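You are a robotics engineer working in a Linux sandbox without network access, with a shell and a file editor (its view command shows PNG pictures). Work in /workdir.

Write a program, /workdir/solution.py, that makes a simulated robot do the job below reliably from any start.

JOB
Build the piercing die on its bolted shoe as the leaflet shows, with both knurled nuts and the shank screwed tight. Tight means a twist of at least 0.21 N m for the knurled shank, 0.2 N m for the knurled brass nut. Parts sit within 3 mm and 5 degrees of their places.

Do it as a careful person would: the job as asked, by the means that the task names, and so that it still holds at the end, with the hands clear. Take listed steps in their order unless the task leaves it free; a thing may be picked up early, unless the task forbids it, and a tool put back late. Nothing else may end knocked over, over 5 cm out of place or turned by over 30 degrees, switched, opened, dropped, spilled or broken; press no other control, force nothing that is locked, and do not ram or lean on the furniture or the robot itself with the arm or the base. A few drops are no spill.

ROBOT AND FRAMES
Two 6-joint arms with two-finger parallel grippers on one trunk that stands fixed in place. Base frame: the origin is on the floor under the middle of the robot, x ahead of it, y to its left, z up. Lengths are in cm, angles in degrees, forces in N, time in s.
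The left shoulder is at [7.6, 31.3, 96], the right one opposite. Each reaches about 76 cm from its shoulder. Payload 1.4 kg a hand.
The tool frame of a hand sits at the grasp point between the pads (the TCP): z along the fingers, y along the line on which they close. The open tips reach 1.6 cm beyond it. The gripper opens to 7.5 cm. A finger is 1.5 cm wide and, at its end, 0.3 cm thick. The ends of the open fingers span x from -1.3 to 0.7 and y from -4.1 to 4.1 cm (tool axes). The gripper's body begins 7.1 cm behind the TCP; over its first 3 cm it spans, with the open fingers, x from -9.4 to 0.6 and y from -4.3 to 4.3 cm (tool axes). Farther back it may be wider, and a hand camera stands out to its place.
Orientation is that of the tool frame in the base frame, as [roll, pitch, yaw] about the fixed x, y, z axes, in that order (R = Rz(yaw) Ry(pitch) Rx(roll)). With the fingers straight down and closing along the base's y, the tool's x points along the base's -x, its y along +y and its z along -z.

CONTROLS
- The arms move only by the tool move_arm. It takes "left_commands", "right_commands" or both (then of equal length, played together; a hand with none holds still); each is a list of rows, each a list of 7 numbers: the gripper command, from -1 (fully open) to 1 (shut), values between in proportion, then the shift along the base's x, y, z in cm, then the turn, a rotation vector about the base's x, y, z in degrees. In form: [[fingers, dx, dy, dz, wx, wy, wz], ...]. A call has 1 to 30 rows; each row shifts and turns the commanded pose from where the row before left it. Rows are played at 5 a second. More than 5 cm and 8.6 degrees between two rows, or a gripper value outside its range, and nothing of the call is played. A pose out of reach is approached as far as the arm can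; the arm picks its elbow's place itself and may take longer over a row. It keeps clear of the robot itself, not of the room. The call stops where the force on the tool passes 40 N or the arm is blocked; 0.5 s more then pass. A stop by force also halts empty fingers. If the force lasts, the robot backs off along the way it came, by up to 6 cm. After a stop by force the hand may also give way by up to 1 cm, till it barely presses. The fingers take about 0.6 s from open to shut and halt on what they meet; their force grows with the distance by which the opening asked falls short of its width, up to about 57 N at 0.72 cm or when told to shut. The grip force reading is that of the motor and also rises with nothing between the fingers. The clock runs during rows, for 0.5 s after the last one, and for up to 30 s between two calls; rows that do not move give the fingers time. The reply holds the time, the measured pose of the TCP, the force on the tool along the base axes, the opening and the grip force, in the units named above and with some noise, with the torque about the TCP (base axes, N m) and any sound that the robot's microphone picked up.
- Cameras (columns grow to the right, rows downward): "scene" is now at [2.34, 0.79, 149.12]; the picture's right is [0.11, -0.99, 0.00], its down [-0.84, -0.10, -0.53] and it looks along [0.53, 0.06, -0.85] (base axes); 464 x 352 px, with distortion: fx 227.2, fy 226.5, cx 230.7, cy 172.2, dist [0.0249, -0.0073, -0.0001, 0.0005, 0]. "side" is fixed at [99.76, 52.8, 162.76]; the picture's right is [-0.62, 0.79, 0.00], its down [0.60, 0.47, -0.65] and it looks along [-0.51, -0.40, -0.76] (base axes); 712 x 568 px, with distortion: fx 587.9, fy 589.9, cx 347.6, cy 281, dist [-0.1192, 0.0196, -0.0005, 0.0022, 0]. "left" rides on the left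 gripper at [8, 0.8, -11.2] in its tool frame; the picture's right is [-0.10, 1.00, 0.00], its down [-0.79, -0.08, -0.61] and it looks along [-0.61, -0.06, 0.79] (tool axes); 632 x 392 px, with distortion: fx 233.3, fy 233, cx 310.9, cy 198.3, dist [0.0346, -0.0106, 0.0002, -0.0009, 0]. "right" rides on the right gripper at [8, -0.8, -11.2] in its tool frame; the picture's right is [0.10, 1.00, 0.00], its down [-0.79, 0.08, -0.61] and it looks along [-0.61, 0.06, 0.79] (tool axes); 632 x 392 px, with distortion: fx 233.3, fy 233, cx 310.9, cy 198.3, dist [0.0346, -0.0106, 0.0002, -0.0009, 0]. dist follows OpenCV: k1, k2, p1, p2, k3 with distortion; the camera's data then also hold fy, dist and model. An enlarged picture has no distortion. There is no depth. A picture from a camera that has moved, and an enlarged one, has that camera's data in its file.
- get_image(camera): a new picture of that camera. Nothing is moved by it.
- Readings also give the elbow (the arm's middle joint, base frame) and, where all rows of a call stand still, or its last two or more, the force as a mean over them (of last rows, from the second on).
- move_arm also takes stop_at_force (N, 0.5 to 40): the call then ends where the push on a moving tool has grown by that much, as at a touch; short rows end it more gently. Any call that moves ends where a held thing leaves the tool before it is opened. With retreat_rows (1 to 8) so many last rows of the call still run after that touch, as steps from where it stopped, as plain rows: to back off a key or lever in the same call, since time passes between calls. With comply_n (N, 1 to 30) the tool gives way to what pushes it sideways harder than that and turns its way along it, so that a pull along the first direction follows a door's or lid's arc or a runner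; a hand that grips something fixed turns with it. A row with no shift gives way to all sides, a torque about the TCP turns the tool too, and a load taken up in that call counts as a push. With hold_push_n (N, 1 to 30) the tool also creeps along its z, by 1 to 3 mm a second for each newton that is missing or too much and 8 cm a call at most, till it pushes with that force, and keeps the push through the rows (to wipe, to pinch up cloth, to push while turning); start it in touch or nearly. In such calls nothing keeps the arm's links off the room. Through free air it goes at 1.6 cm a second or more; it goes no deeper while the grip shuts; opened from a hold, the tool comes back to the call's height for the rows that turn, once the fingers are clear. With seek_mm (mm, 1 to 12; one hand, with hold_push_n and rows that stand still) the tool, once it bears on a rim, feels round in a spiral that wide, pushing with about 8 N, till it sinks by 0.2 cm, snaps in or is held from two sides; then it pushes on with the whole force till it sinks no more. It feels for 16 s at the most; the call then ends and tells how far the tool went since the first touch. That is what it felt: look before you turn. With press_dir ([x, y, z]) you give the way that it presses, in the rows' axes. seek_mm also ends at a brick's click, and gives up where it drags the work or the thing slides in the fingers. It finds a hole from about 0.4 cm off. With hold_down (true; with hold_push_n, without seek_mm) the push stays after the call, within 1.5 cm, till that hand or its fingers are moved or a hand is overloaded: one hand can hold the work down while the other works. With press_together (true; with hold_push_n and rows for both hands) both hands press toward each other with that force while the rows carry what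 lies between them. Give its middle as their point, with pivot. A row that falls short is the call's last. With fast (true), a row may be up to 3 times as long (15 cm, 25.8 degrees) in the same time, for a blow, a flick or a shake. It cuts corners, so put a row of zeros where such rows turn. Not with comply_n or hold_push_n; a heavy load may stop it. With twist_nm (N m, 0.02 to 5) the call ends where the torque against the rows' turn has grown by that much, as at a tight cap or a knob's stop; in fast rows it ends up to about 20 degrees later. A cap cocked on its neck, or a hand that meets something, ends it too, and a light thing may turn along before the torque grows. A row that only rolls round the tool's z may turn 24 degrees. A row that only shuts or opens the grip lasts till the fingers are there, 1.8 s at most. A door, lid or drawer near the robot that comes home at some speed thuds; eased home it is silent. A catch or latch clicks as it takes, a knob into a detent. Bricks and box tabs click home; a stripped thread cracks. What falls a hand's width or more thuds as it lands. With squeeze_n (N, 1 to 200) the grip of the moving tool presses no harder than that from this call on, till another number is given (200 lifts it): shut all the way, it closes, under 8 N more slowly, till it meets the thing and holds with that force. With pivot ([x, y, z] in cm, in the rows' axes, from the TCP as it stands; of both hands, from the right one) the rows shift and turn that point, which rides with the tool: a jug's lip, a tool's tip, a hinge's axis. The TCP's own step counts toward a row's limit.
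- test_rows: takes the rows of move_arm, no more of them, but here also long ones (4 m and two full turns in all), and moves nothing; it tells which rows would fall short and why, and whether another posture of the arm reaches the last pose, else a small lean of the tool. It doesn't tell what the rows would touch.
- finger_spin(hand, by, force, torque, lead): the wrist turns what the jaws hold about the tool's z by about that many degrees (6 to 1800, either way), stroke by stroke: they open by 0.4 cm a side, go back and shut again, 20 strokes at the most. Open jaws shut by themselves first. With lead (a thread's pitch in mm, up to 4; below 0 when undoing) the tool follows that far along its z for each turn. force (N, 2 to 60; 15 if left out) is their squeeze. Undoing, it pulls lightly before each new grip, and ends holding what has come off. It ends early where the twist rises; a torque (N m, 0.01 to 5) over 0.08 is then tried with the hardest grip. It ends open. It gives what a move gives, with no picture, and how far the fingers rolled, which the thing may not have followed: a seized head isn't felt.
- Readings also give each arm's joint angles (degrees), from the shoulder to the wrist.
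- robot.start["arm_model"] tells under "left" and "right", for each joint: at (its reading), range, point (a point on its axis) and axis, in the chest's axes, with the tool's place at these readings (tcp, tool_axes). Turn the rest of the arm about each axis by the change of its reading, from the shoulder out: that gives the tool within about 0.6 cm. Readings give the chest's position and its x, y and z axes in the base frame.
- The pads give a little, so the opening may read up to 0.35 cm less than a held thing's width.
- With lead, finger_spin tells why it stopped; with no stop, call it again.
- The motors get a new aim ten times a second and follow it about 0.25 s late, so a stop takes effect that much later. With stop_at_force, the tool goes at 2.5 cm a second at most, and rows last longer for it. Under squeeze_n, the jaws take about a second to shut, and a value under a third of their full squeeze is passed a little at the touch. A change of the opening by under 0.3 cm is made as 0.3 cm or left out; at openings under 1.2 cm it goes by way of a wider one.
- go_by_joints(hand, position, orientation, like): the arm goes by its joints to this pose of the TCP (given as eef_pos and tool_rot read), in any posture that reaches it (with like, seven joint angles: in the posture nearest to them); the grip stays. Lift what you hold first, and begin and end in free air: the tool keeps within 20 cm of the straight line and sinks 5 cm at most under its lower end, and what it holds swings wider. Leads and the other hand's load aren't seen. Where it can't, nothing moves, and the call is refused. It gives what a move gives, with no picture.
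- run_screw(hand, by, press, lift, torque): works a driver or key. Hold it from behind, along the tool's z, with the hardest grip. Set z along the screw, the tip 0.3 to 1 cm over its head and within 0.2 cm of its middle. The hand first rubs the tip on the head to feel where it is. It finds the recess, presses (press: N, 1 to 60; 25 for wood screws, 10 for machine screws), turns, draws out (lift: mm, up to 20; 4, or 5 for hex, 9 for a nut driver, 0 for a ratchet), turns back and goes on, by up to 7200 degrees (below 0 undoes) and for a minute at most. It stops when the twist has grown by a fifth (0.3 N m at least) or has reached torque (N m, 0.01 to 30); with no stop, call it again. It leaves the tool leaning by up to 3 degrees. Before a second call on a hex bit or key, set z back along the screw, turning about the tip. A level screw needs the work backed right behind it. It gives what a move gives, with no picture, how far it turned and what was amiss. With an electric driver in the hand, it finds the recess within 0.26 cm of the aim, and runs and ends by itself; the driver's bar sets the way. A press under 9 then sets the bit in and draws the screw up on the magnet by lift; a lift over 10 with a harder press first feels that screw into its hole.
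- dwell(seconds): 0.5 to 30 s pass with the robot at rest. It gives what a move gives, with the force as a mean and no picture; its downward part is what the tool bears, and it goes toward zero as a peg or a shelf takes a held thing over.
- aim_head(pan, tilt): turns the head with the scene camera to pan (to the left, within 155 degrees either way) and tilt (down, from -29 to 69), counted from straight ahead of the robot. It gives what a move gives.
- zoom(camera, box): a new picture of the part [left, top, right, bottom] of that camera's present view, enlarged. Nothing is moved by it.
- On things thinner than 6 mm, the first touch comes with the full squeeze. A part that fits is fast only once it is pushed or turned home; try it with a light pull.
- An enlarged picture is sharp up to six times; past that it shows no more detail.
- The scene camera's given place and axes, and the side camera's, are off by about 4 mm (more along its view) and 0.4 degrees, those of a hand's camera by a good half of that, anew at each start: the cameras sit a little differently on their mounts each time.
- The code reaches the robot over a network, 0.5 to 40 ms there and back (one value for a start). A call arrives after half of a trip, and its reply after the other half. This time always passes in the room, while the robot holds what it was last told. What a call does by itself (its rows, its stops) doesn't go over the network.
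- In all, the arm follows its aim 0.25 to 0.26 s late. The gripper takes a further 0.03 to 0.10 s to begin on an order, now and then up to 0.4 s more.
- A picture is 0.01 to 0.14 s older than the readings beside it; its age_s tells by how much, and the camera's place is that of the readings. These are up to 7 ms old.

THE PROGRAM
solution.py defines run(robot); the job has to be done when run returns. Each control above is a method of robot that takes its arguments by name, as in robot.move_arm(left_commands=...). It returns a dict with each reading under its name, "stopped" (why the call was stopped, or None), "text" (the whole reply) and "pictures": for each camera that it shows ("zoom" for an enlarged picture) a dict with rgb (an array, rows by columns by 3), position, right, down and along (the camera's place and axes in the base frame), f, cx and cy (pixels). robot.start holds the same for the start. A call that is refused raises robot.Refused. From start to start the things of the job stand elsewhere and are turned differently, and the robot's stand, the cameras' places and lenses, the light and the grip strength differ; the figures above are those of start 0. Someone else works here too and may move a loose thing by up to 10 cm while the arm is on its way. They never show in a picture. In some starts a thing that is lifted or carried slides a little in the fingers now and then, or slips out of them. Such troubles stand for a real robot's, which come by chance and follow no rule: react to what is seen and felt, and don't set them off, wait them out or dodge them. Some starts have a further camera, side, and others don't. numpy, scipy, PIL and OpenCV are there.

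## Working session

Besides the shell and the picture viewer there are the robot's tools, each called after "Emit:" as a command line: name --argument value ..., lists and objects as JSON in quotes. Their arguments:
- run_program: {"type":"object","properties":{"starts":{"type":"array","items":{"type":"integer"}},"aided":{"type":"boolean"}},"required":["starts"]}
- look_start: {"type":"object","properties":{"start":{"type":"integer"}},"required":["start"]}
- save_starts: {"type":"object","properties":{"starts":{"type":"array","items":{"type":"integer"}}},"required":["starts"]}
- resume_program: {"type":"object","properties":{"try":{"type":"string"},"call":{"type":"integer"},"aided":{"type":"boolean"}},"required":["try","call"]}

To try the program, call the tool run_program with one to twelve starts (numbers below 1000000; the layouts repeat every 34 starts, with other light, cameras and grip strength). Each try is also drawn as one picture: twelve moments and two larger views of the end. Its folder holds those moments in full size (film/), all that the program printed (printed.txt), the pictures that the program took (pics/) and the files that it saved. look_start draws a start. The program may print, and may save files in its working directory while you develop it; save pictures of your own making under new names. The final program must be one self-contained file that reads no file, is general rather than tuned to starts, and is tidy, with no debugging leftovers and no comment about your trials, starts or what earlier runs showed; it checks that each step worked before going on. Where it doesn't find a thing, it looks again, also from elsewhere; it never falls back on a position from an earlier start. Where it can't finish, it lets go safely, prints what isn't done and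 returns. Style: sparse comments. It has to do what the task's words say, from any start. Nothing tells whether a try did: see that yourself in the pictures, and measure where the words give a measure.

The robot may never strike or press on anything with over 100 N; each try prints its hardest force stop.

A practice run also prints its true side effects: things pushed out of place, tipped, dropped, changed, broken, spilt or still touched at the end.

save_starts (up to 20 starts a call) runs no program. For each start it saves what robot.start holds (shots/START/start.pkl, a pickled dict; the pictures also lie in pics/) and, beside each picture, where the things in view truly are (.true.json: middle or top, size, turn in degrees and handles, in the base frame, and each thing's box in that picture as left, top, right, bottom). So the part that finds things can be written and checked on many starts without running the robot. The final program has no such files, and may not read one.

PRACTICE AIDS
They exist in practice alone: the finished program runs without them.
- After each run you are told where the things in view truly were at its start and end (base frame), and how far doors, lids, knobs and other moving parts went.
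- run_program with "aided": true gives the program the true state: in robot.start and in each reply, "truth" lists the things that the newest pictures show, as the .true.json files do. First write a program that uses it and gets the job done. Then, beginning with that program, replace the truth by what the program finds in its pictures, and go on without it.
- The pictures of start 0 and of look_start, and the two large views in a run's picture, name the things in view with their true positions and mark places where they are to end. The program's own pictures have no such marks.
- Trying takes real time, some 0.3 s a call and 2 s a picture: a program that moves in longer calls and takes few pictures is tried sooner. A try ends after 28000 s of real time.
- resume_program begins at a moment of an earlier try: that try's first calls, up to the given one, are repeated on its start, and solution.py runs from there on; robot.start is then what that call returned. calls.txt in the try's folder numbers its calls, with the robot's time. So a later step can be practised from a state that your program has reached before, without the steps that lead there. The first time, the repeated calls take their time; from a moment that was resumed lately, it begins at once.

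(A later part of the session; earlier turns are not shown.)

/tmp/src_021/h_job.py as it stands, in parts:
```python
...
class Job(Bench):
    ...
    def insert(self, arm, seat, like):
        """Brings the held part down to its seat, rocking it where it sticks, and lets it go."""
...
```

Emit:
run_program --starts '[69,73,75,80]'

```text
start 69: the program ran to its end; ended at 361 s after 424 calls; force stops 0; side effects: none; picture: runs/021_start69/film.png
truly, at the start (base frame, cm): black die block middle [58.2, -9.1, 74.8], turned 99.0 degrees; yellow stripper plate middle [64.0, 13.4, 74.4], turned -119.0 degrees; short locating pin middle [61.4, -4.5, 75.0], turned 122.0 degrees; red punch holder middle [39.9, -31.0, 76.2], turned 154.0 degrees; black backing disc middle [37.1, -58.5, 74.4], turned 16.0 degrees; guide pillar middle [46.3, 18.4, 80.0], turned -73.0 degrees; steel die button middle [33.0, -6.3, 74.8], turned -34.0 degrees; green spacer middle [33.2, 22.6, 74.5], turned -33.0 degrees; blue die spring middle [30.2, -12.5, 76.6], turned 131.0 degrees; brass guide bush middle [46.2, -43.0, 75.2], turned 113.0 degrees; piercing punch middle [49.1, 9.3, 77.2], turned -73.0 degrees; guide pillar middle [47.8, 13.6, 80.0], turned -73.0 degrees; steel die button middle [47.0, 27.9, 74.8], turned -122.0 degrees; green spacer middle [34.2, 2.9, 74.5], turned -66.0 degrees; blue die spring middle [35.5, -19.5, 76.6], turned 167.0 degrees; brass guide bush middle [58.7, -51.5, 75.2], turned 145.0 degrees
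truly, at the end (base frame, cm): black die block middle [58.2, -9.1, 74.8], turned 99.0 degrees; yellow stripper plate middle [64.0, 13.4, 74.4], turned -119.0 degrees; short locating pin middle [61.4, -4.5, 75.0], turned 122.0 degrees; red punch holder middle [39.9, -31.0, 76.2], turned 154.0 degrees; black backing disc middle [37.1, -58.5, 74.4], turned 16.0 degrees; guide pillar middle [45.0, -23.5, 79.8], turned -121.0 degrees; steel die button middle [33.0, -6.3, 74.8], turned -34.0 degrees; green spacer middle [33.2, 22.6, 74.5], turned -33.0 degrees; blue die spring middle [30.2, -12.5, 76.6], turned 131.0 degrees; brass guide bush middle [46.2, -43.0, 75.2], turned 113.0 degrees; piercing punch middle [49.1, 9.3, 77.2], turned -72.0 degrees; guide pillar middle [43.8, 12.3, 76.9], turned -70.0 degrees; steel die button middle [47.0, 27.9, 74.8], turned -122.0 degrees; green spacer middle [34.2, 2.9, 74.5], turned -66.0 degrees; blue die spring middle [35.5, -19.5, 76.6], turned 167.0 degrees; brass guide bush middle [58.7, -51.5, 75.2], turned 145.0 degrees

start 73: the program ran to its end; ended at 828 s after 799 calls; force stops 0; side effects: wj die pillar1 was dropped, not set down; wj die disc was dropped, not set down; wj die spring0 was dropped, not set down; picture: runs/021_start73/film.png
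truly, at the start (base frame, cm): black die block middle [36.1, -3.3, 74.8], turned 50.0 degrees; yellow stripper plate middle [34.0, 12.0, 74.4], turned -114.0 degrees; short locating pin middle [47.5, 0.0, 75.0], turned 171.0 degrees; red punch holder middle [26.9, -33.5, 76.2], turned 86.0 degrees; black backing disc middle [45.8, -42.8, 74.4], turned -104.0 degrees; guide pillar middle [52.0, 24.0, 80.0], turned -90.0 degrees; steel die button middle [65.7, 7.5, 74.8], turned 142.0 degrees; green spacer middle [29.5, 29.2, 74.5], turned -180.0 degrees; blue die spring middle [32.8, -13.7, 76.6], turned -137.0 degrees; brass guide bush middle [53.2, -44.4, 75.2], turned -28.0 degrees; piercing punch middle [52.0, 14.5, 77.2], turned -90.0 degrees; guide pillar middle [52.0, 19.0, 80.0], turned -90.0 degrees; steel die button middle [63.1, -6.6, 74.8], turned -141.0 degrees; green spacer middle [58.8, 32.0, 74.5], turned 150.0 degrees; blue die spring middle [55.9, -62.9, 76.6], turned 27.0 degrees; brass guide bush middle [42.7, -53.1, 75.2], turned -158.0 degrees
truly, at the end (base frame, cm): black die block middle [36.1, -3.3, 74.8], turned 50.0 degrees; yellow stripper plate middle [34.0, 12.0, 74.4], turned -114.0 degrees; short locating pin middle [48.2, -1.0, 74.6], turned -128.0 degrees; red punch holder middle [44.9, -14.9, 84.6], turned 90.0 degrees; black backing disc middle [44.8, -15.0, 85.0], turned -108.0 degrees; guide pillar middle [44.9, -23.5, 79.8], turned -150.0 degrees; steel die button middle [65.7, 7.5, 74.8], turned 142.0 degrees; green spacer middle [29.5, 29.2, 74.5], turned -180.0 degrees; blue die spring middle [45.0, -6.5, 79.0], turned 59.0 degrees; brass guide bush middle [44.8, -23.5, 82.8], turned -87.0 degrees; piercing punch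 middle [44.9, -16.6, 81.9], turned -51.0 degrees; guide pillar middle [45.0, -6.5, 79.8], turned 135.0 degrees; steel die button middle [64.3, -8.8, 74.8], turned -134.0 degrees; green spacer middle [58.8, 32.0, 74.5], turned 150.0 degrees; blue die spring middle [45.0, -23.4, 79.0], turned 63.0 degrees; brass guide bush middle [44.9, -6.5, 82.8], turned -24.0 degrees

start 75: the program ran to its end; ended at 1268 s after 1367 calls; force stops 0; side effects: none; picture: runs/021_start75/film.png
truly, at the start (base frame, cm): black die block middle [34.9, -4.5, 74.8], turned -91.0 degrees; yellow stripper plate middle [33.4, 51.4, 74.4], turned 139.0 degrees; short locating pin middle [45.4, 19.1, 75.0], turned -113.0 degrees; red punch holder middle [29.6, -25.1, 76.2], turned -90.0 degrees; black backing disc middle [48.6, -29.4, 74.4], turned -174.0 degrees; guide pillar middle [50.3, 39.9, 80.0], turned -88.0 degrees; steel die button middle [35.5, 8.5, 74.8], turned -169.0 degrees; green spacer middle [25.0, 3.5, 74.5], turned -132.0 degrees; blue die spring middle [37.3, -17.3, 76.6], turned 12.0 degrees; brass guide bush middle [47.5, -22.1, 75.2], turned 75.0 degrees; piercing punch middle [50.6, 30.4, 77.2], turned -88.0 degrees; guide pillar middle [50.5, 34.9, 80.0], turned -88.0 degrees; steel die button middle [29.1, 25.3, 74.8], turned -128.0 degrees; green spacer middle [36.2, 36.0, 74.5], turned -158.0 degrees; blue die spring middle [59.2, -24.0, 76.6], turned 135.0 degrees; brass guide bush middle [55.3, -0.9, 75.2], turned 5.0 degrees
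truly, at the end (base frame, cm): black die block middle [34.9, -4.5, 74.8], turned -91.0 degrees; yellow stripper plate middle [33.4, 51.4, 74.4], turned 139.0 degrees; short locating pin middle [45.4, 19.1, 75.0], turned -113.0 degrees; red punch holder middle [29.6, -25.1, 76.2], turned -90.0 degrees; black backing disc middle [48.6, -29.4, 74.4], turned -174.0 degrees; guide pillar middle [45.0, -3.5, 79.8], turned -123.0 degrees; steel die button middle [35.5, 8.5, 74.8], turned -169.0 degrees; green spacer middle [25.0, 3.5, 74.5], turned -132.0 degrees; blue die spring middle [37.3, -17.3, 76.6], turned 12.0 degrees; brass guide bush middle [47.5, -22.1, 75.2], turned 75.0 degrees; piercing punch middle [50.6, 30.5, 77.2], turned -85.0 degrees; guide pillar middle [75.3, 36.7, 74.8], turned -6.0 degrees; steel die button middle [29.1, 25.3, 74.8], turned -128.0 degrees; green spacer middle [36.2, 36.0, 74.5], turned -158.0 degrees; blue die spring middle [59.2, -24.0, 76.6], turned 135.0 degrees; brass guide bush middle [55.3, -0.9, 75.2], turned 5.0 degrees

start 80: the program ran to its end; ended at 1324 s after 1039 calls; force stops 0; side effects: none; picture: runs/021_start80/film.png
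truly, at the start (base frame, cm): black die block middle [38.0, 19.0, 74.8], turned 109.0 degrees; yellow stripper plate middle [40.4, 36.8, 74.4], turned -21.0 degrees; short locating pin middle [32.3, 31.6, 75.0], turned 75.0 degrees; red punch holder middle [30.5, -18.8, 76.2], turned 58.0 degrees; black backing disc middle [57.8, -40.2, 74.4], turned 139.0 degrees; guide pillar middle [53.0, 35.2, 80.0], turned -93.0 degrees; steel die button middle [63.1, 23.4, 74.8], turned -159.0 degrees; green spacer middle [29.4, 10.2, 74.5], turned -54.0 degrees; blue die spring middle [36.3, -45.9, 76.6], turned 87.0 degrees; brass guide bush middle [25.5, -49.4, 75.2], turned 92.0 degrees; piercing punch middle [52.5, 25.8, 77.2], turned -93.0 degrees; guide pillar middle [52.7, 30.2, 80.0], turned -93.0 degrees; steel die button middle [37.1, 27.6, 74.8], turned 85.0 degrees; green spacer middle [26.1, 20.8, 74.5], turned 30.0 degrees; blue die spring middle [58.6, -0.7, 76.6], turned -109.0 degrees; brass guide bush middle [49.5, -49.6, 75.2], turned 120.0 degrees
truly, at the end (base frame, cm):
```

```bash
cd /workdir; for s in 69 73 75 80; do echo "== $s"; grep "DROP\|Trying\|FAILED\|found\|SHOVE\|^[0-9]* [0-9]* [A-Z][A-Z]* \|Traceback\|Error" runs/021_start$s/log.txt | grep -v "^1[0-9] [0-9]*   found\|TROUBLE $" | cut -c1-140 | head -90; done
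```

```text
== 69
23 9   found shoe 0.87 [ 45.04 -14.95  74.  ] [-0.  0.  1.]
23 9   found rack 0.68 [48.85 10.35 74.  ] [-0. -0.  1.]
23 9   found pillar 0.70 [47.75 13.81 74.6 ] [ 0. -0.  1.]
23 9   found pillar 0.70 [46.23 18.59 74.6 ] [ 0. -0.  1.]
23 9   found punch 0.55 [50.34  5.69 74.6 ] [ 0. -0.  1.]
23 9   found punch 0.53 [49.13  9.49 74.6 ] [0.01 0.   1.  ]
23 9   found holder 0.99 [ 39.95 -30.99  74.  ] [ 0. -0.  1.]
23 9   found stripper 0.94 [64.01 13.59 74.  ] [-0. -0.  1.]
23 9   found block 1.02 [58.2  -8.98 74.  ] [-0.  0.  1.]
23 9   found spring 1.04 [ 30.18 -12.53  74.  ] [-0.  0.  1.]
23 9   found spring 1.03 [ 35.52 -19.49  74.  ] [-0.  0.  1.]
23 9   found nut 1.01 [ 51.17 -51.87  74.  ] [-0.  0.  1.]
23 9   found disc 1.00 [ 37.28 -58.63  74.  ] [ 0. -0.  1.]
23 9   found spacer 0.95 [34.16  2.97 74.  ] [-0. -0.  1.]
23 9   found spacer 0.94 [33.13 22.74 74.  ] [-0. -0.  1.]
23 9   found nut 0.91 [ 35.66 -12.26  74.  ] [-0.  0.  1.]
23 9   found bush 0.82 [ 58.83 -51.4   74.  ] [-0.  0.  1.]
23 9   found bush 0.82 [ 46.35 -43.01  74.  ] [ 0. -0.  1.]
23 9   found shank 0.65 [ 56.87 -63.37  75.69] [ 0.63  0.77 -0.1 ]
23 9   found button 0.73 [32.97 -6.22 74.  ] [ 0. -0.  1.]
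23 9   found button 0.58 [46.91 28.12 74.  ] [0. 0. 1.]
23 9   found pin 0.47 [61.47 -4.36 74.  ] [0. 0. 1.]
34 44 PILLAR -8.5 right cost 3.7 tilt 35 elbow 50/126 [47.75 13.81 74.6 ] [ 0. -0.  1.] final
43 56 DROP pillar 1 [48.11 14.44 79.34] bottom 5.3
Trying again: the pillar slipped out of the fingers
67 68   found pillar 0.36 [ 22.79 -82.15  74.8 ] [-0.23  0.97 -0.  ]
67 68 PILLAR -8.5 right cost 4.7 tilt 40 elbow 49/132 [46.23 18.59 74.6 ] [ 0. -0.  1.] final
92 102 PILLAR 8.5 right cost 7.7 tilt -60 elbow 109/67 [ 22.79 -82.15  74.8 ] [-0.23  0.97 -0.  ] final
95 108 PILLAR 8.5 right cost 10.3 tilt -60 elbow 38/67 [ 19.05 -81.9   74.8 ] [1.   0.06 0.  ] final
Trying again: the fingers missed the pillar
134 134   found pillar 0.37 [ 22.69 -81.61  74.8 ] [-0.24  0.97  0.  ]
134 134 PILLAR 8.5 right cost 7.7 tilt -60 elbow 111/68 [ 22.69 -81.61  74.8 ] [-0.24  0.97  0.  ] final
137 141 PILLAR 8.5 right cost 0.0 tilt 0 elbow 81/66 [ 19.17 -70.82  74.  ] [ 0.02 -0.    1.  ] final
141 148 PILLAR 8.5 right cost 7.7 tilt -60 elbow 121/67 [ 19.56 -78.57  74.8 ] [-0.01  1.   -0.  ] final
Trying again: the pillar is not where it was
167 162   found pillar 0.38 [ 22.76 -82.19  74.8 ] [-0.24  0.97 -0.  ]
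167 162 PILLAR 8.5 right cost 10.2 tilt -60 elbow 111/64 [ 22.76 -82.19  74.8 ] [-0.24  0.97 -0.  ] final
170 170 PILLAR 8.5 right cost 0.6 tilt 0 elbow 87/66 [ 19.28 -71.57  73.99] [0.02 0.   1.  ] final
Trying again: the pillar is not where it was
193 184   found pillar 0.37 [ 22.78 -81.97  74.8 ] [-0.23  0.97 -0.  ]
193 184 PILLAR 8.5 right cost 9.2 tilt -60 elbow 111/92 [ 22.78 -81.97  74.8 ] [-0.23  0.97 -0.  ] final
196 192 PILLAR 8.5 right cost 0.3 tilt 0 elbow 71/76 [ 19.46 -71.33  74.  ] [ 0.02 -0.    1.  ] final
Trying again: the pillar is not where it was
219 203   found pillar 0.36 [ 22.77 -82.19  74.8 ] [-0.23  0.97 -0.  ]
219 203 PILLAR 8.5 right cost 10.0 tilt -60 elbow 110/67 [ 22.77 -82.19  74.8 ] [-0.23  0.97 -0.  ] final
222 210 PILLAR 8.5 right cost 11.2 tilt -60 elbow 39/68 [ 28.66 -82.1   74.8 ] [-1.   -0.02  0.  ] final
Trying again: the fingers missed the pillar
254 230 PILLAR 8.5 right cost 9.3 tilt 55 elbow 40/80 [ 29.91 -81.9   74.8 ] [-1.   -0.02  0.  ] final
Trying again: the fingers missed the pillar
293 257 PILLAR 8.5 right cost 8.5 tilt 55 elbow 57/72 [ 31.99 -80.26  74.8 ] [-1.   -0.01  0.  ] final
Trying again: the fingers missed the pillar
328 281 PILLAR 8.5 right cost 8.2 tilt 55 elbow 58/120 [ 32.89 -80.23  74.81] [-1.   -0.01  0.  ] final
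Trying again: the fingers missed the pillar
365 307 PILLAR 8.5 right cost 8.3 tilt 55 elbow 47/73 [ 33.23 -81.88  74.8 ] [-1.   -0.01  0.  ] final
Trying again: the fingers did not get around the pillar
405 335 PILLAR 8.5 right cost 8.9 tilt 55 elbow 57/126 [ 32.52 -80.26  74.8 ] [-1. -0.  0.] final
Trying again: the fingers missed the pillar
423 356 FAILED pillar a step failed ten times
== 73
23 8   found shoe 0.88 [ 44.38 -15.58  74.  ] [0. 0. 1.]
23 8   found rack 0.77 [51.21 14.79 74.  ] [ 0. -0.  1.]
23 8   found pillar 0.72 [51.19 18.39 74.6 ] [-0.  0.  1.]
23 8   found pillar 0.71 [51.18 23.36 74.6 ] [-0.  0.  1.]
23 8   found punch 0.55 [51.24  9.9  74.6 ] [0. 0. 1.]
23 8   found punch 0.55 [51.22 13.88 74.6 ] [0. 0. 1.]
23 8   found holder 1.00 [ 26.38 -34.16  74.  ] [0. 0. 1.]
23 8   found stripper 0.96 [33.29 11.36 74.  ] [0. 0. 1.]
23 8   found block 1.05 [35.41 -3.9  74.  ] [0. 0. 1.]
23 8   found spring 1.05 [ 32.13 -14.33  74.  ] [-0.  0.  1.]
23 8   found disc 1.00 [ 45.27 -43.46  74.  ] [ 0. -0.  1.]
23 8   found spring 1.00 [ 55.55 -63.69  74.  ] [-0.  0.  1.]
23 8   found nut 1.00 [ 34.09 -56.13  74.  ] [-0.  0.  1.]
23 8   found spacer 0.99 [57.94 31.26 74.  ] [0. 0. 1.]
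23 8   found spacer 0.95 [28.75 28.48 74.  ] [ 0. -0.  1.]
23 8   found nut 0.86 [ 56.24 -10.5   74.  ] [0. 0. 1.]
23 8   found bush 0.85 [ 42.26 -53.87  74.  ] [-0.  0.  1.]
23 8   found bush 0.84 [ 52.75 -45.07  74.  ] [ 0. -0.  1.]
23 8   found shank 0.54 [ 37.46 -28.53  75.69] [-0.99  0.13 -0.1 ]
23 8   found button 0.56 [62.37 -7.19 74.  ] [0. 0. 1.]
23 8   found button 0.54 [64.96  6.87 74.  ] [0. 0. 1.]
23 8   found pin 0.56 [46.83 -0.59 74.  ] [-0.  0.  1.]
34 44 PILLAR -8.5 right cost 7.3 tilt 50 elbow 49/142 [51.19 18.39 74.6 ] [-0.  0.  1.] final
45 59 DROP pillar 6 [54.94 10.92 85.47] bottom 11.5
Trying again: the pillar slipped out of the fingers
69 71   found pillar 0.66 [ 58.44 -10.74  74.8 ] [ 0.86  0.52 -0.  ]
69 71   found button 0.50 [63.66 -9.38 74.  ] [ 0. -0.  1.]
69 71 PILLAR -8.5 left cost 8.0 tilt 50 elbow 126/55 [51.1 23.3 74.6] [-0.  0.  1.] final
99 106 PILLAR 8.5 right cost 8.2 tilt -60 elbow 60/67 [ 58.44 -10.74  74.8 ] [ 0.86  0.52 -0.  ] final
109 129 DROP pillar 4 [67.81 -4.9  89.35] bottom 14.5
Trying again: the pillar slipped out of the fingers
132 140   found pillar 0.63 [ 58.63 -10.35  74.8 ] [ 0.86  0.51 -0.  ]
132 140 PILLAR 8.5 right cost 8.2 tilt -60 elbow 58/67 [ 58.63 -10.35  74.8 ] [ 0.86  0.51 -0.  ] final
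152 170 SPRING -8.5 right cost 0.5 tilt 0 elbow 110/81 [ 32.13 -14.34  74.  ] [-0.  0.  1.] final
161 184 DROP spring 7 [ 40.51 -19.73  89.23] bottom 15.2
Trying again: the spring slipped out of the fingers
184 192   found spring 0.70 [ 39.78 -20.8   75.59] [-1.   -0.01 -0.  ]
184 192 SPRING -8.5 right cost 3.5 tilt 30 elbow 46/122 [ 55.55 -63.69  74.  ] [-0.  0.  1.] final
208 223 SPRING 8.5 left cost 7.0 tilt -50 elbow 56/70 [ 39.78 -20.8   75.59] [-1.   -0.01 -0.  ] final
224 249 DROP spring 7 [ 40.89 -19.94  92.76] bottom 17.2
Trying again: the spring slipped out of the fingers
248 261   found spring 0.75 [ 26.27 -20.93  75.59] [1.   0.07 0.  ]
248 261 SPRING 8.5 right cost 9.8 tilt 90 elbow 122/122 [ 26.27 -20.93  75.59] [1.   0.07 0.  ] [ 30.   -18.6   75.59]
260 282 SPRING 8.5 left cost 6.1 tilt -40 elbow 111/68 [ 29.82 -18.75  75.59] [0. 1. 0.] final
280 319 BUSH -8.5 right cost 1.3 tilt 0 elbow 71/78 [ 42.26 -53.87  74.  ] [-0.  0.  1.] final
290 338 DROP bush 2 [ 42.39 -53.95  82.97] bottom 9.0
Trying again: the bush slipped out of the fingers
313 346   found bush 0.84 [ 43.66 -54.02  74.  ] [ 0. -0.  1.]
313 346 BUSH -8.5 right cost 1.3 tilt 0 elbow 53/78 [ 52.74 -45.07  74.  ] [-0. -0.  1.] final
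335 374 BUSH 8.5 right cost 1.3 tilt 0 elbow 64/69 [ 43.66 -54.02  74.  ] [ 0. -0.  1.] final
342 385 DROP bush 0 [ 43.71 -53.82  76.97] bottom 3.0
Trying again: the bush slipped out of the fingers
365 393   found bush 0.84 [ 43.79 -54.02  74.  ] [0. 0. 1.]
365 393 BUSH 8.5 right cost 1.3 tilt 0 elbow 64/70 [ 43.79 -54.02  74.  ] [0. 0. 1.] final
387 422 HOLDER 0 right cost 0.2 tilt 0 elbow 138/76 [ 26.26 -37.15  74.  ] [0. 0. 1.] final
390 429 HOLDER 0 right cost 0.0 tilt 0 elbow 140/68 [ 26.06 -40.14  74.  ] [0. 0. 1.] final
393 435 HOLDER 0 right cost 0.0 tilt 0 elbow 138/67 [ 25.23 -42.76  74.  ] [0. 0. 1.] final
404 447 DROP holder 2 [ 26.32 -43.43  82.81] bottom 8.5
Trying again: the holder slipped out of the fingers
427 456   found holder 1.00 [ 25.8  -43.89  74.  ] [0. 0. 1.]
427 456 HOLDER 0 right cost 0.0 tilt 0 elbow 137/68 [ 25.8  -43.89  74.  ] [0. 0. 1.] final
449 486 PUNCH -1.6 right cost 6.0 tilt 40 elbow 64/102 [51.15  9.85 74.6 ] [0. 0. 1.] final
460 500 DROP punch 6 [51.41  3.75 88.53] bottom 14.5
Trying again: the punch slipped out of the fingers
483 511   found punch 0.53 [51.18 -0.28 74.41] [-0.2  -0.98  0.05]
483 511 PUNCH -1.6 right cost 6.0 tilt 40 elbow 48/102 [51.03 13.71 74.6 ] [0. 0. 1.] final
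511 549 SHOVE punch left [51.68 -3.24 75.98] [49.18  1.09 75.98] [ 0.41 -0.29 -0.87]
538 577   found punch 0.50 [ 79.24 -78.59  74.41] [-0.79 -0.61  0.05]
Trying again: the punch is out of reach
557 581   found punch 0.46 [48.48  0.61 74.41] [ 0.1  -0.99  0.05]
557 581 SHOVE punch left [45.64  0.24 75.91] [53.14  0.24 75.91] [ 0.21 -0.15 -0.97]
582 607   found punch 0.58 [53.16  0.56 74.41] [-0.18 -0.98  0.05]
582 607 PUNCH 1.6 left cost 11.6 tilt -100 elbow 49/115 [53.16  0.56 74.41] [-0.18 -0.98  0.05] [40.   29.03 74.41]
602 639 PUNCH 1.6 left cost 7.2 tilt 50 elbow 92/66 [39.94 29.02 74.41] [0.   1.   0.05] final
612 653 DROP punch 0 [39.86 28.88 77.43] bottom 3.0
Trying again: the punch slipped out of the fingers
635 661   found punch 0.68 [40.14 28.7  74.41] [0.04 1.   0.05]
635 661 PUNCH 1.6 left cost 9.0 tilt 50 elbow 90/66 [40.14 28.7  74.41] [0.04 1.   0.05] final
686 714 DISC 0 right cost 0.1 tilt 0 elbow 76/67 [ 45.27 -43.46  74.  ] [ 0. -0.  1.] final
696 733 DROP disc 4 [ 45.22 -43.49  88.93] bottom 14.9
Trying again: the disc slipped out of the fingers
719 741   found disc 1.01 [ 45.25 -43.91  74.  ] [ 0. -0.  1.]
719 741 DISC 0 right cost 0.1 tilt 0 elbow 76/67 [ 45.25 -43.91  74.  ] [ 0. -0.  1.] final
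736 764 SHANK 0 right cost 8.2 tilt -60 elbow 156/97 [ 37.35 -29.24  75.69] [-0.98  0.17 -0.1 ] final
745 775 DROP shank 0 [ 37.48 -29.35  78.89] bottom 3.2
Trying again: the shank slipped out of the fingers
768 784   found shank 0.55 [ 37.3  -29.17  75.69] [-0.98  0.17 -0.1 ]
768 784 SHANK 0 right cost 8.2 tilt -60 elbow 157/97 [ 37.3  -29.17  75.69] [-0.98  0.17 -0.1 ] final
== 75
23 10   found shoe 0.91 [44.78  4.79 74.  ] [0. 0. 1.]
23 10   found rack 0.73 [50.21 31.14 74.  ] [-0.  0.  1.]
23 10   found pillar 0.67 [50.08 34.72 74.6 ] [-0. -0.  1.]
23 10   found pillar 0.65 [49.9  39.71 74.6 ] [-0.   -0.01  1.  ]
23 10   found punch 0.54 [50.41 26.25 74.6 ] [ 0. -0.  1.]
23 10   found punch 0.54 [50.25 30.24 74.6 ] [ 0. -0.  1.]
23 10   found holder 1.02 [ 29.59 -25.34  74.  ] [ 0. -0.  1.]
23 10   found stripper 1.08 [32.98 51.02 74.  ] [0. 0. 1.]
23 10   found block 1.12 [34.78 -4.71 74.  ] [0. 0. 1.]
23 10   found spring 1.08 [ 37.19 -17.51  74.  ] [-0.  0.  1.]
23 10   found disc 1.04 [ 48.54 -29.57  74.  ] [ 0. -0.  1.]
23 10   found spring 1.03 [ 59.09 -24.1   74.  ] [-0.  0.  1.]
23 10   found nut 1.01 [ 56.23 -46.04  74.  ] [0. 0. 1.]
23 10   found spacer 0.98 [24.82  3.2  74.  ] [-0. -0.  1.]
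23 10   found spacer 0.97 [35.85 35.67 74.  ] [-0. -0.  1.]
23 10   found nut 0.95 [ 27.94 -10.22  74.  ] [-0.  0.  1.]
23 10   found bush 0.73 [55.07 -1.08 74.  ] [ 0. -0.  1.]
23 10   found bush 0.73 [ 47.36 -22.27  74.  ] [ 0. -0.  1.]
23 10   found shank 0.61 [ 46.6  -36.34  75.69] [-0.83 -0.56 -0.1 ]
23 10   found button 0.74 [35.3   8.26 74.  ] [0. 0. 1.]
23 10   found button 0.71 [28.79 25.04 74.  ] [0. 0. 1.]
23 10   found pin 0.50 [45.12 18.9  74.  ] [0. 0. 1.]
36 50 PILLAR -8.5 left cost 1.1 tilt 20 elbow 75/63 [50.08 34.72 74.6 ] [-0. -0.  1.] final
45 68 DROP pillar 5 [50.82 31.74 85.07] bottom 11.1
Trying again: the pillar slipped out of the fingers
68 76   found pillar 0.61 [73.67 30.93 74.8 ] [0.1  0.99 0.  ]
68 76 PILLAR -8.5 left cost 1.1 tilt 20 elbow 89/64 [49.89 39.68 74.6 ] [-0.   -0.01  1.  ] final
90 105 SHOVE pillar left [73.03 43.75 75.59] [73.03 38.75 75.59] [ 0.7   0.12 -0.71]
115 128   found pillar 0.61 [73.67 30.92 74.8 ] [0.1  0.99 0.  ]
115 128 SHOVE pillar left [73.03 43.74 75.59] [73.03 38.74 75.59] [ 0.7   0.12 -0.71]
139 151   found pillar 0.61 [73.67 30.95 74.8 ] [0.1  0.99 0.  ]
139 151 SHOVE pillar left [73.03 43.77 75.59] [73.03 38.77 75.59] [ 0.7   0.12 -0.71]
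163 174   found pillar 0.62 [73.67 30.93 74.8 ] [0.1  0.99 0.  ]
163 174 SHOVE pillar left [73.03 43.75 75.59] [73.03 38.75 75.59] [ 0.7   0.12 -0.71]
187 197   found pillar 0.61 [73.66 30.9  74.8 ] [0.1  0.99 0.  ]
187 197 SHOVE pillar left [73.   43.72 75.59] [73.   38.72 75.59] [ 0.7   0.12 -0.71]
211 220   found pillar 0.61 [73.66 30.93 74.8 ] [0.1  0.99 0.  ]
211 220 SHOVE pillar left [73.02 43.75 75.59] [73.02 38.75 75.59] [ 0.7   0.12 -0.71]
235 243   found pillar 0.60 [73.65 30.92 74.8 ] [0.11 0.99 0.  ]
235 243 SHOVE pillar left [73.02 43.74 75.59] [73.02 38.74 75.59] [ 0.7   0.12 -0.71]
259 267   found pillar 0.62 [73.65 30.91 74.8 ] [0.1  0.99 0.  ]
259 267 SHOVE pillar left [73.   43.73 75.59] [73.   38.73 75.59] [ 0.7   0.12 -0.71]
283 290   found pillar 0.60 [73.65 30.92 74.8 ] [0.1  0.99 0.  ]
283 290 SHOVE pillar left [73.01 43.74 75.59] [73.01 38.74 75.59] [ 0.7   0.12 -0.71]
307 314   found pillar 0.60 [73.65 30.94 74.8 ] [0.1  0.99 0.  ]
307 314 SHOVE pillar left [73.01 43.76 75.59] [73.01 38.76 75.59] [ 0.7   0.12 -0.71]
331 337   found pillar 0.60 [73.65 30.92 74.8 ] [0.1  0.99 0.  ]
Trying again: the pillar could not be brought to its seat
350 341 SHOVE pillar left [73.03 43.81 75.59] [73.03 38.81 75.59] [ 0.7   0.12 -0.71]
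374 364   found pillar 0.61 [73.66 30.9  74.8 ] [0.1  0.99 0.  ]
374 364 SHOVE pillar left [73.   43.72 75.59] [73.   38.72 75.59] [ 0.7   0.12 -0.71]
398 387   found pillar 0.61 [73.66 30.9  74.8 ] [0.1  0.99 0.  ]
398 387 SHOVE pillar left [73.01 43.72 75.59] [73.01 38.72 75.59] [ 0.7   0.12 -0.71]
422 410   found pillar 0.61 [73.65 30.9  74.8 ] [0.1  0.99 0.  ]
422 410 SHOVE pillar left [73.01 43.72 75.59] [73.01 38.72 75.59] [ 0.7   0.12 -0.71]
446 433   found pillar 0.61 [73.65 30.91 74.8 ] [0.1  0.99 0.  ]
446 433 SHOVE pillar left [73.01 43.72 75.59] [73.01 38.72 75.59] [ 0.7   0.12 -0.71]
470 456   found pillar 0.60 [73.66 30.93 74.8 ] [0.1  0.99 0.  ]
470 456 SHOVE pillar left [73.01 43.75 75.59] [73.01 38.75 75.59] [ 0.7   0.12 -0.71]
494 479   found pillar 0.60 [73.66 30.95 74.8 ] [0.1  0.99 0.  ]
494 479 SHOVE pillar left [73.   43.77 75.59] [73.   38.77 75.59] [ 0.7   0.12 -0.71]
518 502   found pillar 0.60 [73.65 30.9  74.8 ] [0.1  0.99 0.  ]
518 502 SHOVE pillar left [73.   43.72 75.59] [73.   38.72 75.59] [ 0.7   0.12 -0.71]
542 526   found pillar 0.61 [73.65 30.92 74.8 ] [0.1  0.99 0.  ]
542 526 SHOVE pillar left [73.01 43.74 75.59] [73.01 38.74 75.59] [ 0.7   0.12 -0.71]
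566 549   found pillar 0.61 [73.65 30.92 74.8 ] [0.1  0.99 0.  ]
566 549 SHOVE pillar left [73.01 43.74 75.59] [73.01 38.74 75.59] [ 0.7   0.12 -0.71]
590 572   found pillar 0.61 [73.65 30.9  74.8 ] [0.1  0.99 0.  ]
Trying again: the pillar could not be brought to its seat
609 577 SHOVE pillar left [73.02 43.75 75.59] [73.02 38.75 75.59] [ 0.7   0.12 -0.71]
633 599   found pillar 0.60 [73.64 30.9  74.8 ] [0.11 0.99 0.  ]
633 599 SHOVE pillar left [73.01 43.71 75.59] [73.01 38.71 75.59] [ 0.7   0.12 -0.71]
657 622   found pillar 0.59 [73.65 30.91 74.8 ] [0.1  0.99 0.  ]
657 622 SHOVE pillar left [73.02 43.72 75.59] [73.02 38.72 75.59] [ 0.7   0.12 -0.71]
681 644   found pillar 0.60 [73.65 30.9  74.8 ] [0.1  0.99 0.  ]
681 644 SHOVE pillar left [73.02 43.71 75.59] [73.02 38.71 75.59] [ 0.7   0.12 -0.71]
705 667   found pillar 0.60 [73.65 30.92 74.8 ] [0.1  0.99 0.  ]
705 667 SHOVE pillar left [73.   43.73 75.59] [73.   38.73 75.59] [ 0.7   0.12 -0.71]
729 690   found pillar 0.60 [73.65 30.91 74.8 ] [0.11 0.99 0.  ]
729 690 SHOVE pillar left [73.02 43.73 75.59] [73.02 38.73 75.59] [ 0.7   0.12 -0.71]
753 714   found pillar 0.61 [73.65 30.91 74.8 ] [0.1  0.99 0.  ]
753 714 SHOVE pillar left [73.   43.73 75.59] [73.   38.73 75.59] [ 0.7   0.12 -0.71]
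777 738   found pillar 0.60 [73.65 30.89 74.8 ] [0.1  0.99 0.  ]
777 738 SHOVE pillar left [73.01 43.71 75.59] [73.01 38.71 75.59] [ 0.7   0.12 -0.71]
801 761   found pillar 0.61 [73.66 30.91 74.8 ] [0.1  0.99 0.  ]
801 761 SHOVE pillar left [73.01 43.73 75.59] [73.01 38.73 75.59] [ 0.7   0.12 -0.71]
825 784   found pillar 0.61 [73.65 30.95 74.8 ] [0.1  0.99 0.  ]
825 784 SHOVE pillar left [73.01 43.76 75.59] [73.01 38.76 75.59] [ 0.7   0.12 -0.71]
849 807   found pillar 0.61 [73.65 30.91 74.8 ] [0.1  0.99 0.  ]
Trying again: the pillar could not be brought to its seat
== 80
29 48 BLOCK 0 left cost 1.3 tilt 20 elbow 128/64 [37.06 19.1  74.  ] [ 0. -0.  1.] final
41 69 DROP block 7 [43.46  8.65 86.49] bottom 12.5
Trying again: the block slipped out of the fingers
57 80   found block 1.06 [38.7  15.08 74.  ] [ 0. -0.  1.]
57 80 BLOCK 0 left cost 1.3 tilt 20 elbow 124/63 [38.7  15.08 74.  ] [ 0. -0.  1.] final
80 108 BUTTON -1.6 left cost 3.3 tilt 25 elbow 141/60 [36.08 27.63 74.  ] [ 0. -0.  1.] final
88 121 DROP button 6 [40.67 22.58 86.5 ] bottom 12.5
Trying again: the button slipped out of the fingers
104 129   found button 0.59 [38.66 23.51 74.8 ] [0.93 0.36 0.  ]
104 129 BUTTON -1.6 left cost 3.6 tilt 25 elbow 48/60 [61.9  23.55 74.  ] [0. 0. 1.] final
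131 161 SHOVE button left [36.22 24.12 75.9 ] [41.22 24.12 75.9 ] [ 0.  0. -1.]
149 182   found button 0.58 [38.65 23.52 74.8 ] [0.93 0.36 0.  ]
149 182 SHOVE button left [36.21 24.13 75.9 ] [41.21 24.13 75.9 ] [ 0.  0. -1.]
167 208   found button 0.58 [38.75 23.24 74.8 ] [0.83 0.57 0.  ]
167 208 SHOVE button left [36.64 22.44 75.9 ] [40.97 24.94 75.9 ] [ 0.  0. -1.]
185 231   found button 0.59 [40.66 23.55 74.8 ] [-0.56  0.83 -0.  ]
185 231 SHOVE button left [36.98 24.3  75.9 ] [41.98 24.3  75.9 ] [ 0.  0. -1.]
203 256   found button 0.62 [40.65 23.57 74.8 ] [-0.56  0.83 -0.  ]
203 256 SHOVE button left [36.97 24.32 75.9 ] [41.97 24.32 75.9 ] [ 0.  0. -1.]
221 283   found button 0.59 [40.66 23.56 74.8 ] [-0.57  0.82 -0.  ]
221 283 SHOVE button left [36.97 24.3  75.9 ] [41.97 24.3  75.9 ] [ 0.  0. -1.]
239 308   found button 0.59 [39.32 23.69 74.8 ] [0.83 0.56 0.  ]
239 308 SHOVE button left [37.54 22.41 75.9 ] [41.87 24.91 75.9 ] [ 0.  0. -1.]
257 331   found button 0.63 [42.02 24.57 74.8 ] [-0.55  0.83 -0.  ]
257 331 SHOVE button left [44.48 23.83 75.9 ] [40.15 26.33 75.9 ] [ 0.  0. -1.]
275 357   found button 0.56 [39.83 24.72 74.8 ] [-0.83  0.55  0.  ]
275 357 SHOVE button left [36.27 23.75 75.9 ] [40.6  26.25 75.9 ] [ 0.  0. -1.]
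293 380   found button 0.49 [39.69 25.39 74.8 ] [0.57 0.82 0.  ]
293 380 SHOVE button left [36.92 25.97 75.9 ] [41.92 25.97 75.9 ] [ 0.  0. -1.]
311 406   found button 0.51 [39.76 25.39 74.8 ] [0.57 0.82 0.  ]
Trying again: the button could not be brought to its seat
323 410 SHOVE button left [36.93 25.96 75.9 ] [41.93 25.96 75.9 ] [ 0.  0. -1.]
341 435   found button 0.51 [39.75 25.39 74.8 ] [0.57 0.82 0.  ]
341 435 SHOVE button left [36.98 25.96 75.9 ] [41.98 25.96 75.9 ] [ 0.  0. -1.]
359 460   found button 0.50 [39.72 25.38 74.8 ] [0.56 0.83 0.  ]
359 460 SHOVE button left [36.94 25.96 75.9 ] [41.94 25.96 75.9 ] [ 0.  0. -1.]
377 486   found button 0.51 [39.74 25.39 74.8 ] [0.57 0.82 0.  ]
377 486 SHOVE button left [36.96 25.96 75.9 ] [41.96 25.96 75.9 ] [ 0.  0. -1.]
395 512   found button 0.50 [39.75 25.38 74.8 ] [0.56 0.83 0.  ]
395 512 SHOVE button left [42.65 24.31 75.9 ] [38.32 26.81 75.9 ] [ 0.  0. -1.]
413 538   found button 0.51 [39.92 26.88 74.  ] [0. 0. 1.]
413 538 BUTTON 1.6 left cost 2.4 tilt 20 elbow 125/65 [39.92 26.88 74.  ] [0. 0. 1.] final
416 544 SHOVE button left [36.97 26.89 75.9 ] [41.97 26.89 75.9 ] [ 0.  0. -1.]
433 566   found button 0.52 [39.49 26.15 74.8 ] [0.58 0.81 0.  ]
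433 566 SHOVE button left [36.73 26.74 75.9 ] [41.73 26.74 75.9 ] [ 0.  0. -1.]
451 591   found button 0.53 [39.52 26.17 74.8 ] [0.59 0.81 0.  ]
451 591 SHOVE button left [36.76 26.76 75.9 ] [41.76 26.76 75.9 ] [ 0.  0. -1.]
469 616   found button 0.51 [39.91 26.88 74.  ] [-0.  0.  1.]
469 616 BUTTON 1.6 left cost 2.4 tilt 20 elbow 125/64 [39.91 26.88 74.  ] [-0.  0.  1.] final
Trying again: the button could not be brought to its seat
485 629 SHOVE button left [37.84 29.51 75.99] [40.34 25.18 75.99] [ 0.26 -0.02 -0.97]
503 648   found button 0.53 [39.49 26.16 74.8 ] [0.58 0.81 0.  ]
503 648 SHOVE button left [43.19 26.87 75.9 ] [38.19 26.87 75.9 ] [ 0.  0. -1.]
520 672   found button 0.53 [36.88 26.2  74.8 ] [0.58 0.81 0.  ]
520 672 SHOVE button left [34.12 26.78 75.9 ] [39.12 26.78 75.9 ] [ 0.  0. -1.]
538 698   found button 0.53 [36.87 26.18 74.8 ] [0.57 0.82 0.  ]
538 698 SHOVE button left [34.09 26.75 75.9 ] [39.09 26.75 75.9 ] [ 0.  0. -1.]
556 723   found button 0.53 [36.89 26.17 74.8 ] [0.57 0.83 0.  ]
556 723 SHOVE button left [40.58 26.92 75.9 ] [35.58 26.92 75.9 ] [ 0.  0. -1.]
574 748   found button 0.54 [35.87 27.22 74.8 ] [-0.95  0.3  -0.  ]
574 748 SHOVE button left [34.72 30.62 75.9 ] [34.72 25.62 75.9 ] [ 0.  0. -1.]
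592 769   found button 0.49 [34.31 25.5  74.8 ] [ 1.   -0.06  0.  ]
592 769 SHOVE button left [35.71 22.42 75.9 ] [35.71 27.42 75.9 ] [ 0.  0. -1.]
610 790   found button 0.51 [34.4  27.57 74.8 ] [ 1.   -0.03  0.  ]
610 790 SHOVE button left [34.85 30.56 75.9 ] [34.85 25.56 75.9 ] [ 0.  0. -1.]
628 811   found button 0.50 [34.27 25.39 74.8 ] [ 1.   -0.04  0.  ]
628 811 SHOVE button left [35.7  22.33 75.9 ] [35.7  27.33 75.9 ] [ 0.  0. -1.]
646 833   found button 0.51 [34.29 27.92 74.8 ] [ 1. -0.  0.]
646 833 SHOVE button left [35.3  30.91 75.9 ] [35.3  25.91 75.9 ] [ 0.  0. -1.]
664 853   found button 0.52 [34.18 26.17 74.8 ] [ 1.   -0.05 -0.  ]
Trying again: the button could not be brought to its seat
676 856 SHOVE button left [32.38 24.27 75.9 ] [36.71 26.77 75.9 ] [ 0.  0. -1.]
694 879   found button 0.49 [34.48 26.51 74.8 ] [ 1. -0.  0.]
694 879 SHOVE button left [37.99 28.26 75.9 ] [33.66 25.76 75.9 ] [ 0.  0. -1.]
712 903   found button 0.51 [34.12 23.86 74.8 ] [-0.6  0.8  0. ]
712 903 SHOVE button left [36.06 26.25 75.9 ] [31.73 23.75 75.9 ] [ 0.  0. -1.]
730 926   found button 0.50 [30.89 22.44 74.8 ] [ 0.83  0.56 -0.  ]
730 926 SHOVE button left [32.96 25.79 75.9 ] [30.46 21.46 75.9 ] [ 0.  0. -1.]
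748 947   found button 0.42 [32.33 19.96 74.8 ] [-0.96  0.27  0.  ]
748 947 SHOVE button left [31.83 17.07 75.9 ] [31.83 22.07 75.9 ] [ 0.  0. -1.]
765 968   found button 0.42 [33.04 22.54 74.8 ] [-0.97  0.24  0.  ]
765 968 SHOVE button left [30.33 20.22 75.9 ] [32.83 24.55 75.9 ] [ 0.  0. -1.]
783 992   found button 0.47 [33.14 22.92 74.8 ] [ 0.78  0.63 -0.  ]
783 992 SHOVE button left [33.76 26.65 75.9 ] [33.76 21.65 75.9 ] [ 0.  0. -1.]
801 1013   found button 0.46 [34.76 20.78 74.8 ] [-0.96  0.27  0.  ]
801 1013 SHOVE button left [37.1  21.27 75.9 ] [32.1  21.27 75.9 ] [ 0.  0. -1.]
818 1038   found button 0.52 [31.24 20.6  74.8 ] [0.27 0.96 0.  ]
818 1038 SHOVE button left [29.77 24.12 75.9 ] [32.27 19.79 75.9 ] [ 0.  0. -1.]
836 1059   found button 0.50 [31.78 19.65 74.8 ] [-0.04  1.   -0.  ]
836 1059 SHOVE button left [30.02 17.71 75.9 ] [32.52 22.04 75.9 ] [ 0.  0. -1.]
```

```bash
cd /workdir && cat > /tmp/a.py <<'EOF'
import pickle,numpy as np
np.set_printoptions(precision=2,suppress=True,linewidth=200)
def moves(p):
    f=open(p,'rb');o=[]
    while True:
        try:o.append(pickle.load(f))
        except EOFError: return o
M=moves('runs/020_start48/moves.pkl')
for n,kw,r in M:
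    if 199<r['t']<205:
        print(n,r['t'],r['left_eef_pos'],r['left_gripper_width'],r['stopped']);print(np.array(kw.get('left_commands'))[:9]); print(r['text'][-400:] if r['stopped'] else '')
EOF
python3 /tmp/a.py; grep -n "SPACER" runs/020_start48/log.txt; grep -n "DROP\|Trying\|FAILED" runs/021_start80/log.txt | tail -8
```

```text
move_arm 199.9 [37.16, 32.14, 75.88] 2.01 None
[[-0.39  0.42 -0.04  0.59  0.06 -1.23  0.25]
 [ 1.    0.    0.    0.    0.    0.    0.  ]]

move_arm 201.2 [37.54, 32.11, 79.19] 2.01 None
[[ 1.    0.51 -0.03  1.25  0.05 -1.16 -0.  ]
 [ 1.   -0.03 -0.    1.07  0.   -0.   -0.  ]
 [ 1.   -0.03 -0.    1.07  0.   -0.    0.  ]
 [ 1.   -0.02 -0.    0.54  0.   -0.    0.  ]]

move_arm 203.5 [39.65, 29.43, 87.18] 0.0 stopped in row 7 (left hand): the held thing left the tool; the commanded pose is now the measured one
[[ 1.    0.34  0.05  2.01  0.03 -0.31  0.04]
 [ 1.   -0.12 -0.01  4.02 -0.    0.    0.  ]
 [ 1.   -0.25 -0.01  2.04  0.   -0.   -0.  ]
 [ 1.    0.1  -0.65 -1.09 -0.14  2.13  3.51]
 [ 1.    0.87 -0.97  0.07  0.46 -0.1   6.62]
 [ 1.    0.91 -1.1   0.05  0.1  -0.14  6.62]
 [ 1.    0.94 -1.11  0.03  0.11 -0.15  6.62]
 [ 1.    0.97 -1.11  0.01  0.12 -0.16  6.62]
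 [ 1.    0.99 -1.11 -0.01  0.13 -0.16  6.62]]
t_joint angles: [-82.0, -1.2, 0.0, 100.6, 80.3, 89.5, -0.7]
right_elbow: [6.18, -31.4, 122.39]
left joints allow a turn about the tool's z of: [140.0, -100.0]
chest position: [0.02, -0.0, 96.0]
chest axes: [[1.0, 0.0, 0.0], [0.0, 1.0, 0.0], [0.0, 0.0, 1.0]]
head pan, tilt: [0.1, 56.9]
heard: thud
stopped in row 7 (left hand): the held thing left the tool; the commanded pose is now the measured one
156:127 147 SPACER -4 left cost 0.6 tilt 5 elbow 98/65 [32.57 58.44 74.  ] [0. 0. 1.] final
185:150 175 SPACER 4 left cost 0.5 tilt 0 elbow 97/77 [42.21 30.07 74.  ] [0. 0. 1.] final
200:173 188 SPACER 4 left cost 0.5 tilt 0 elbow 111/78 [37.59 32.47 74.  ] [0. 0. 1.] final
218:204 208 SPACER 4 left cost 0.5 tilt 0 elbow 116/81 [40.94 26.19 74.  ] [0. 0. 1.] final
103:88 121 DROP button 6 [40.67 22.58 86.5 ] bottom 12.5
105:Trying again: the button slipped out of the fingers
233:Trying again: the button could not be brought to its seat
327:Trying again: the button could not be brought to its seat
420:Trying again: the button could not be brought to its seat
511:Trying again: the button could not be brought to its seat
597:Trying again: the button could not be brought to its seat
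599:1039 1324 FAILED button the job has taken too long
```

```bash
cd /workdir && ls runs/021_start69/tr | grep survey.jpg | head -3; python3 - <<'EOF'
import sys;sys.path.insert(0,'/workdir/tools')
from common import *
im=cv2.imread('runs/021_start69/tr/0067_survey.jpg');print(im.shape)
cv2.imwrite('pics/m.png',cv2.resize(im,None,fx=.75,fy=.75,interpolation=cv2.INTER_AREA))
EOF
```

```text
0023_survey.jpg
0067_survey.jpg
0134_survey.jpg
(744, 2280, 3)
```

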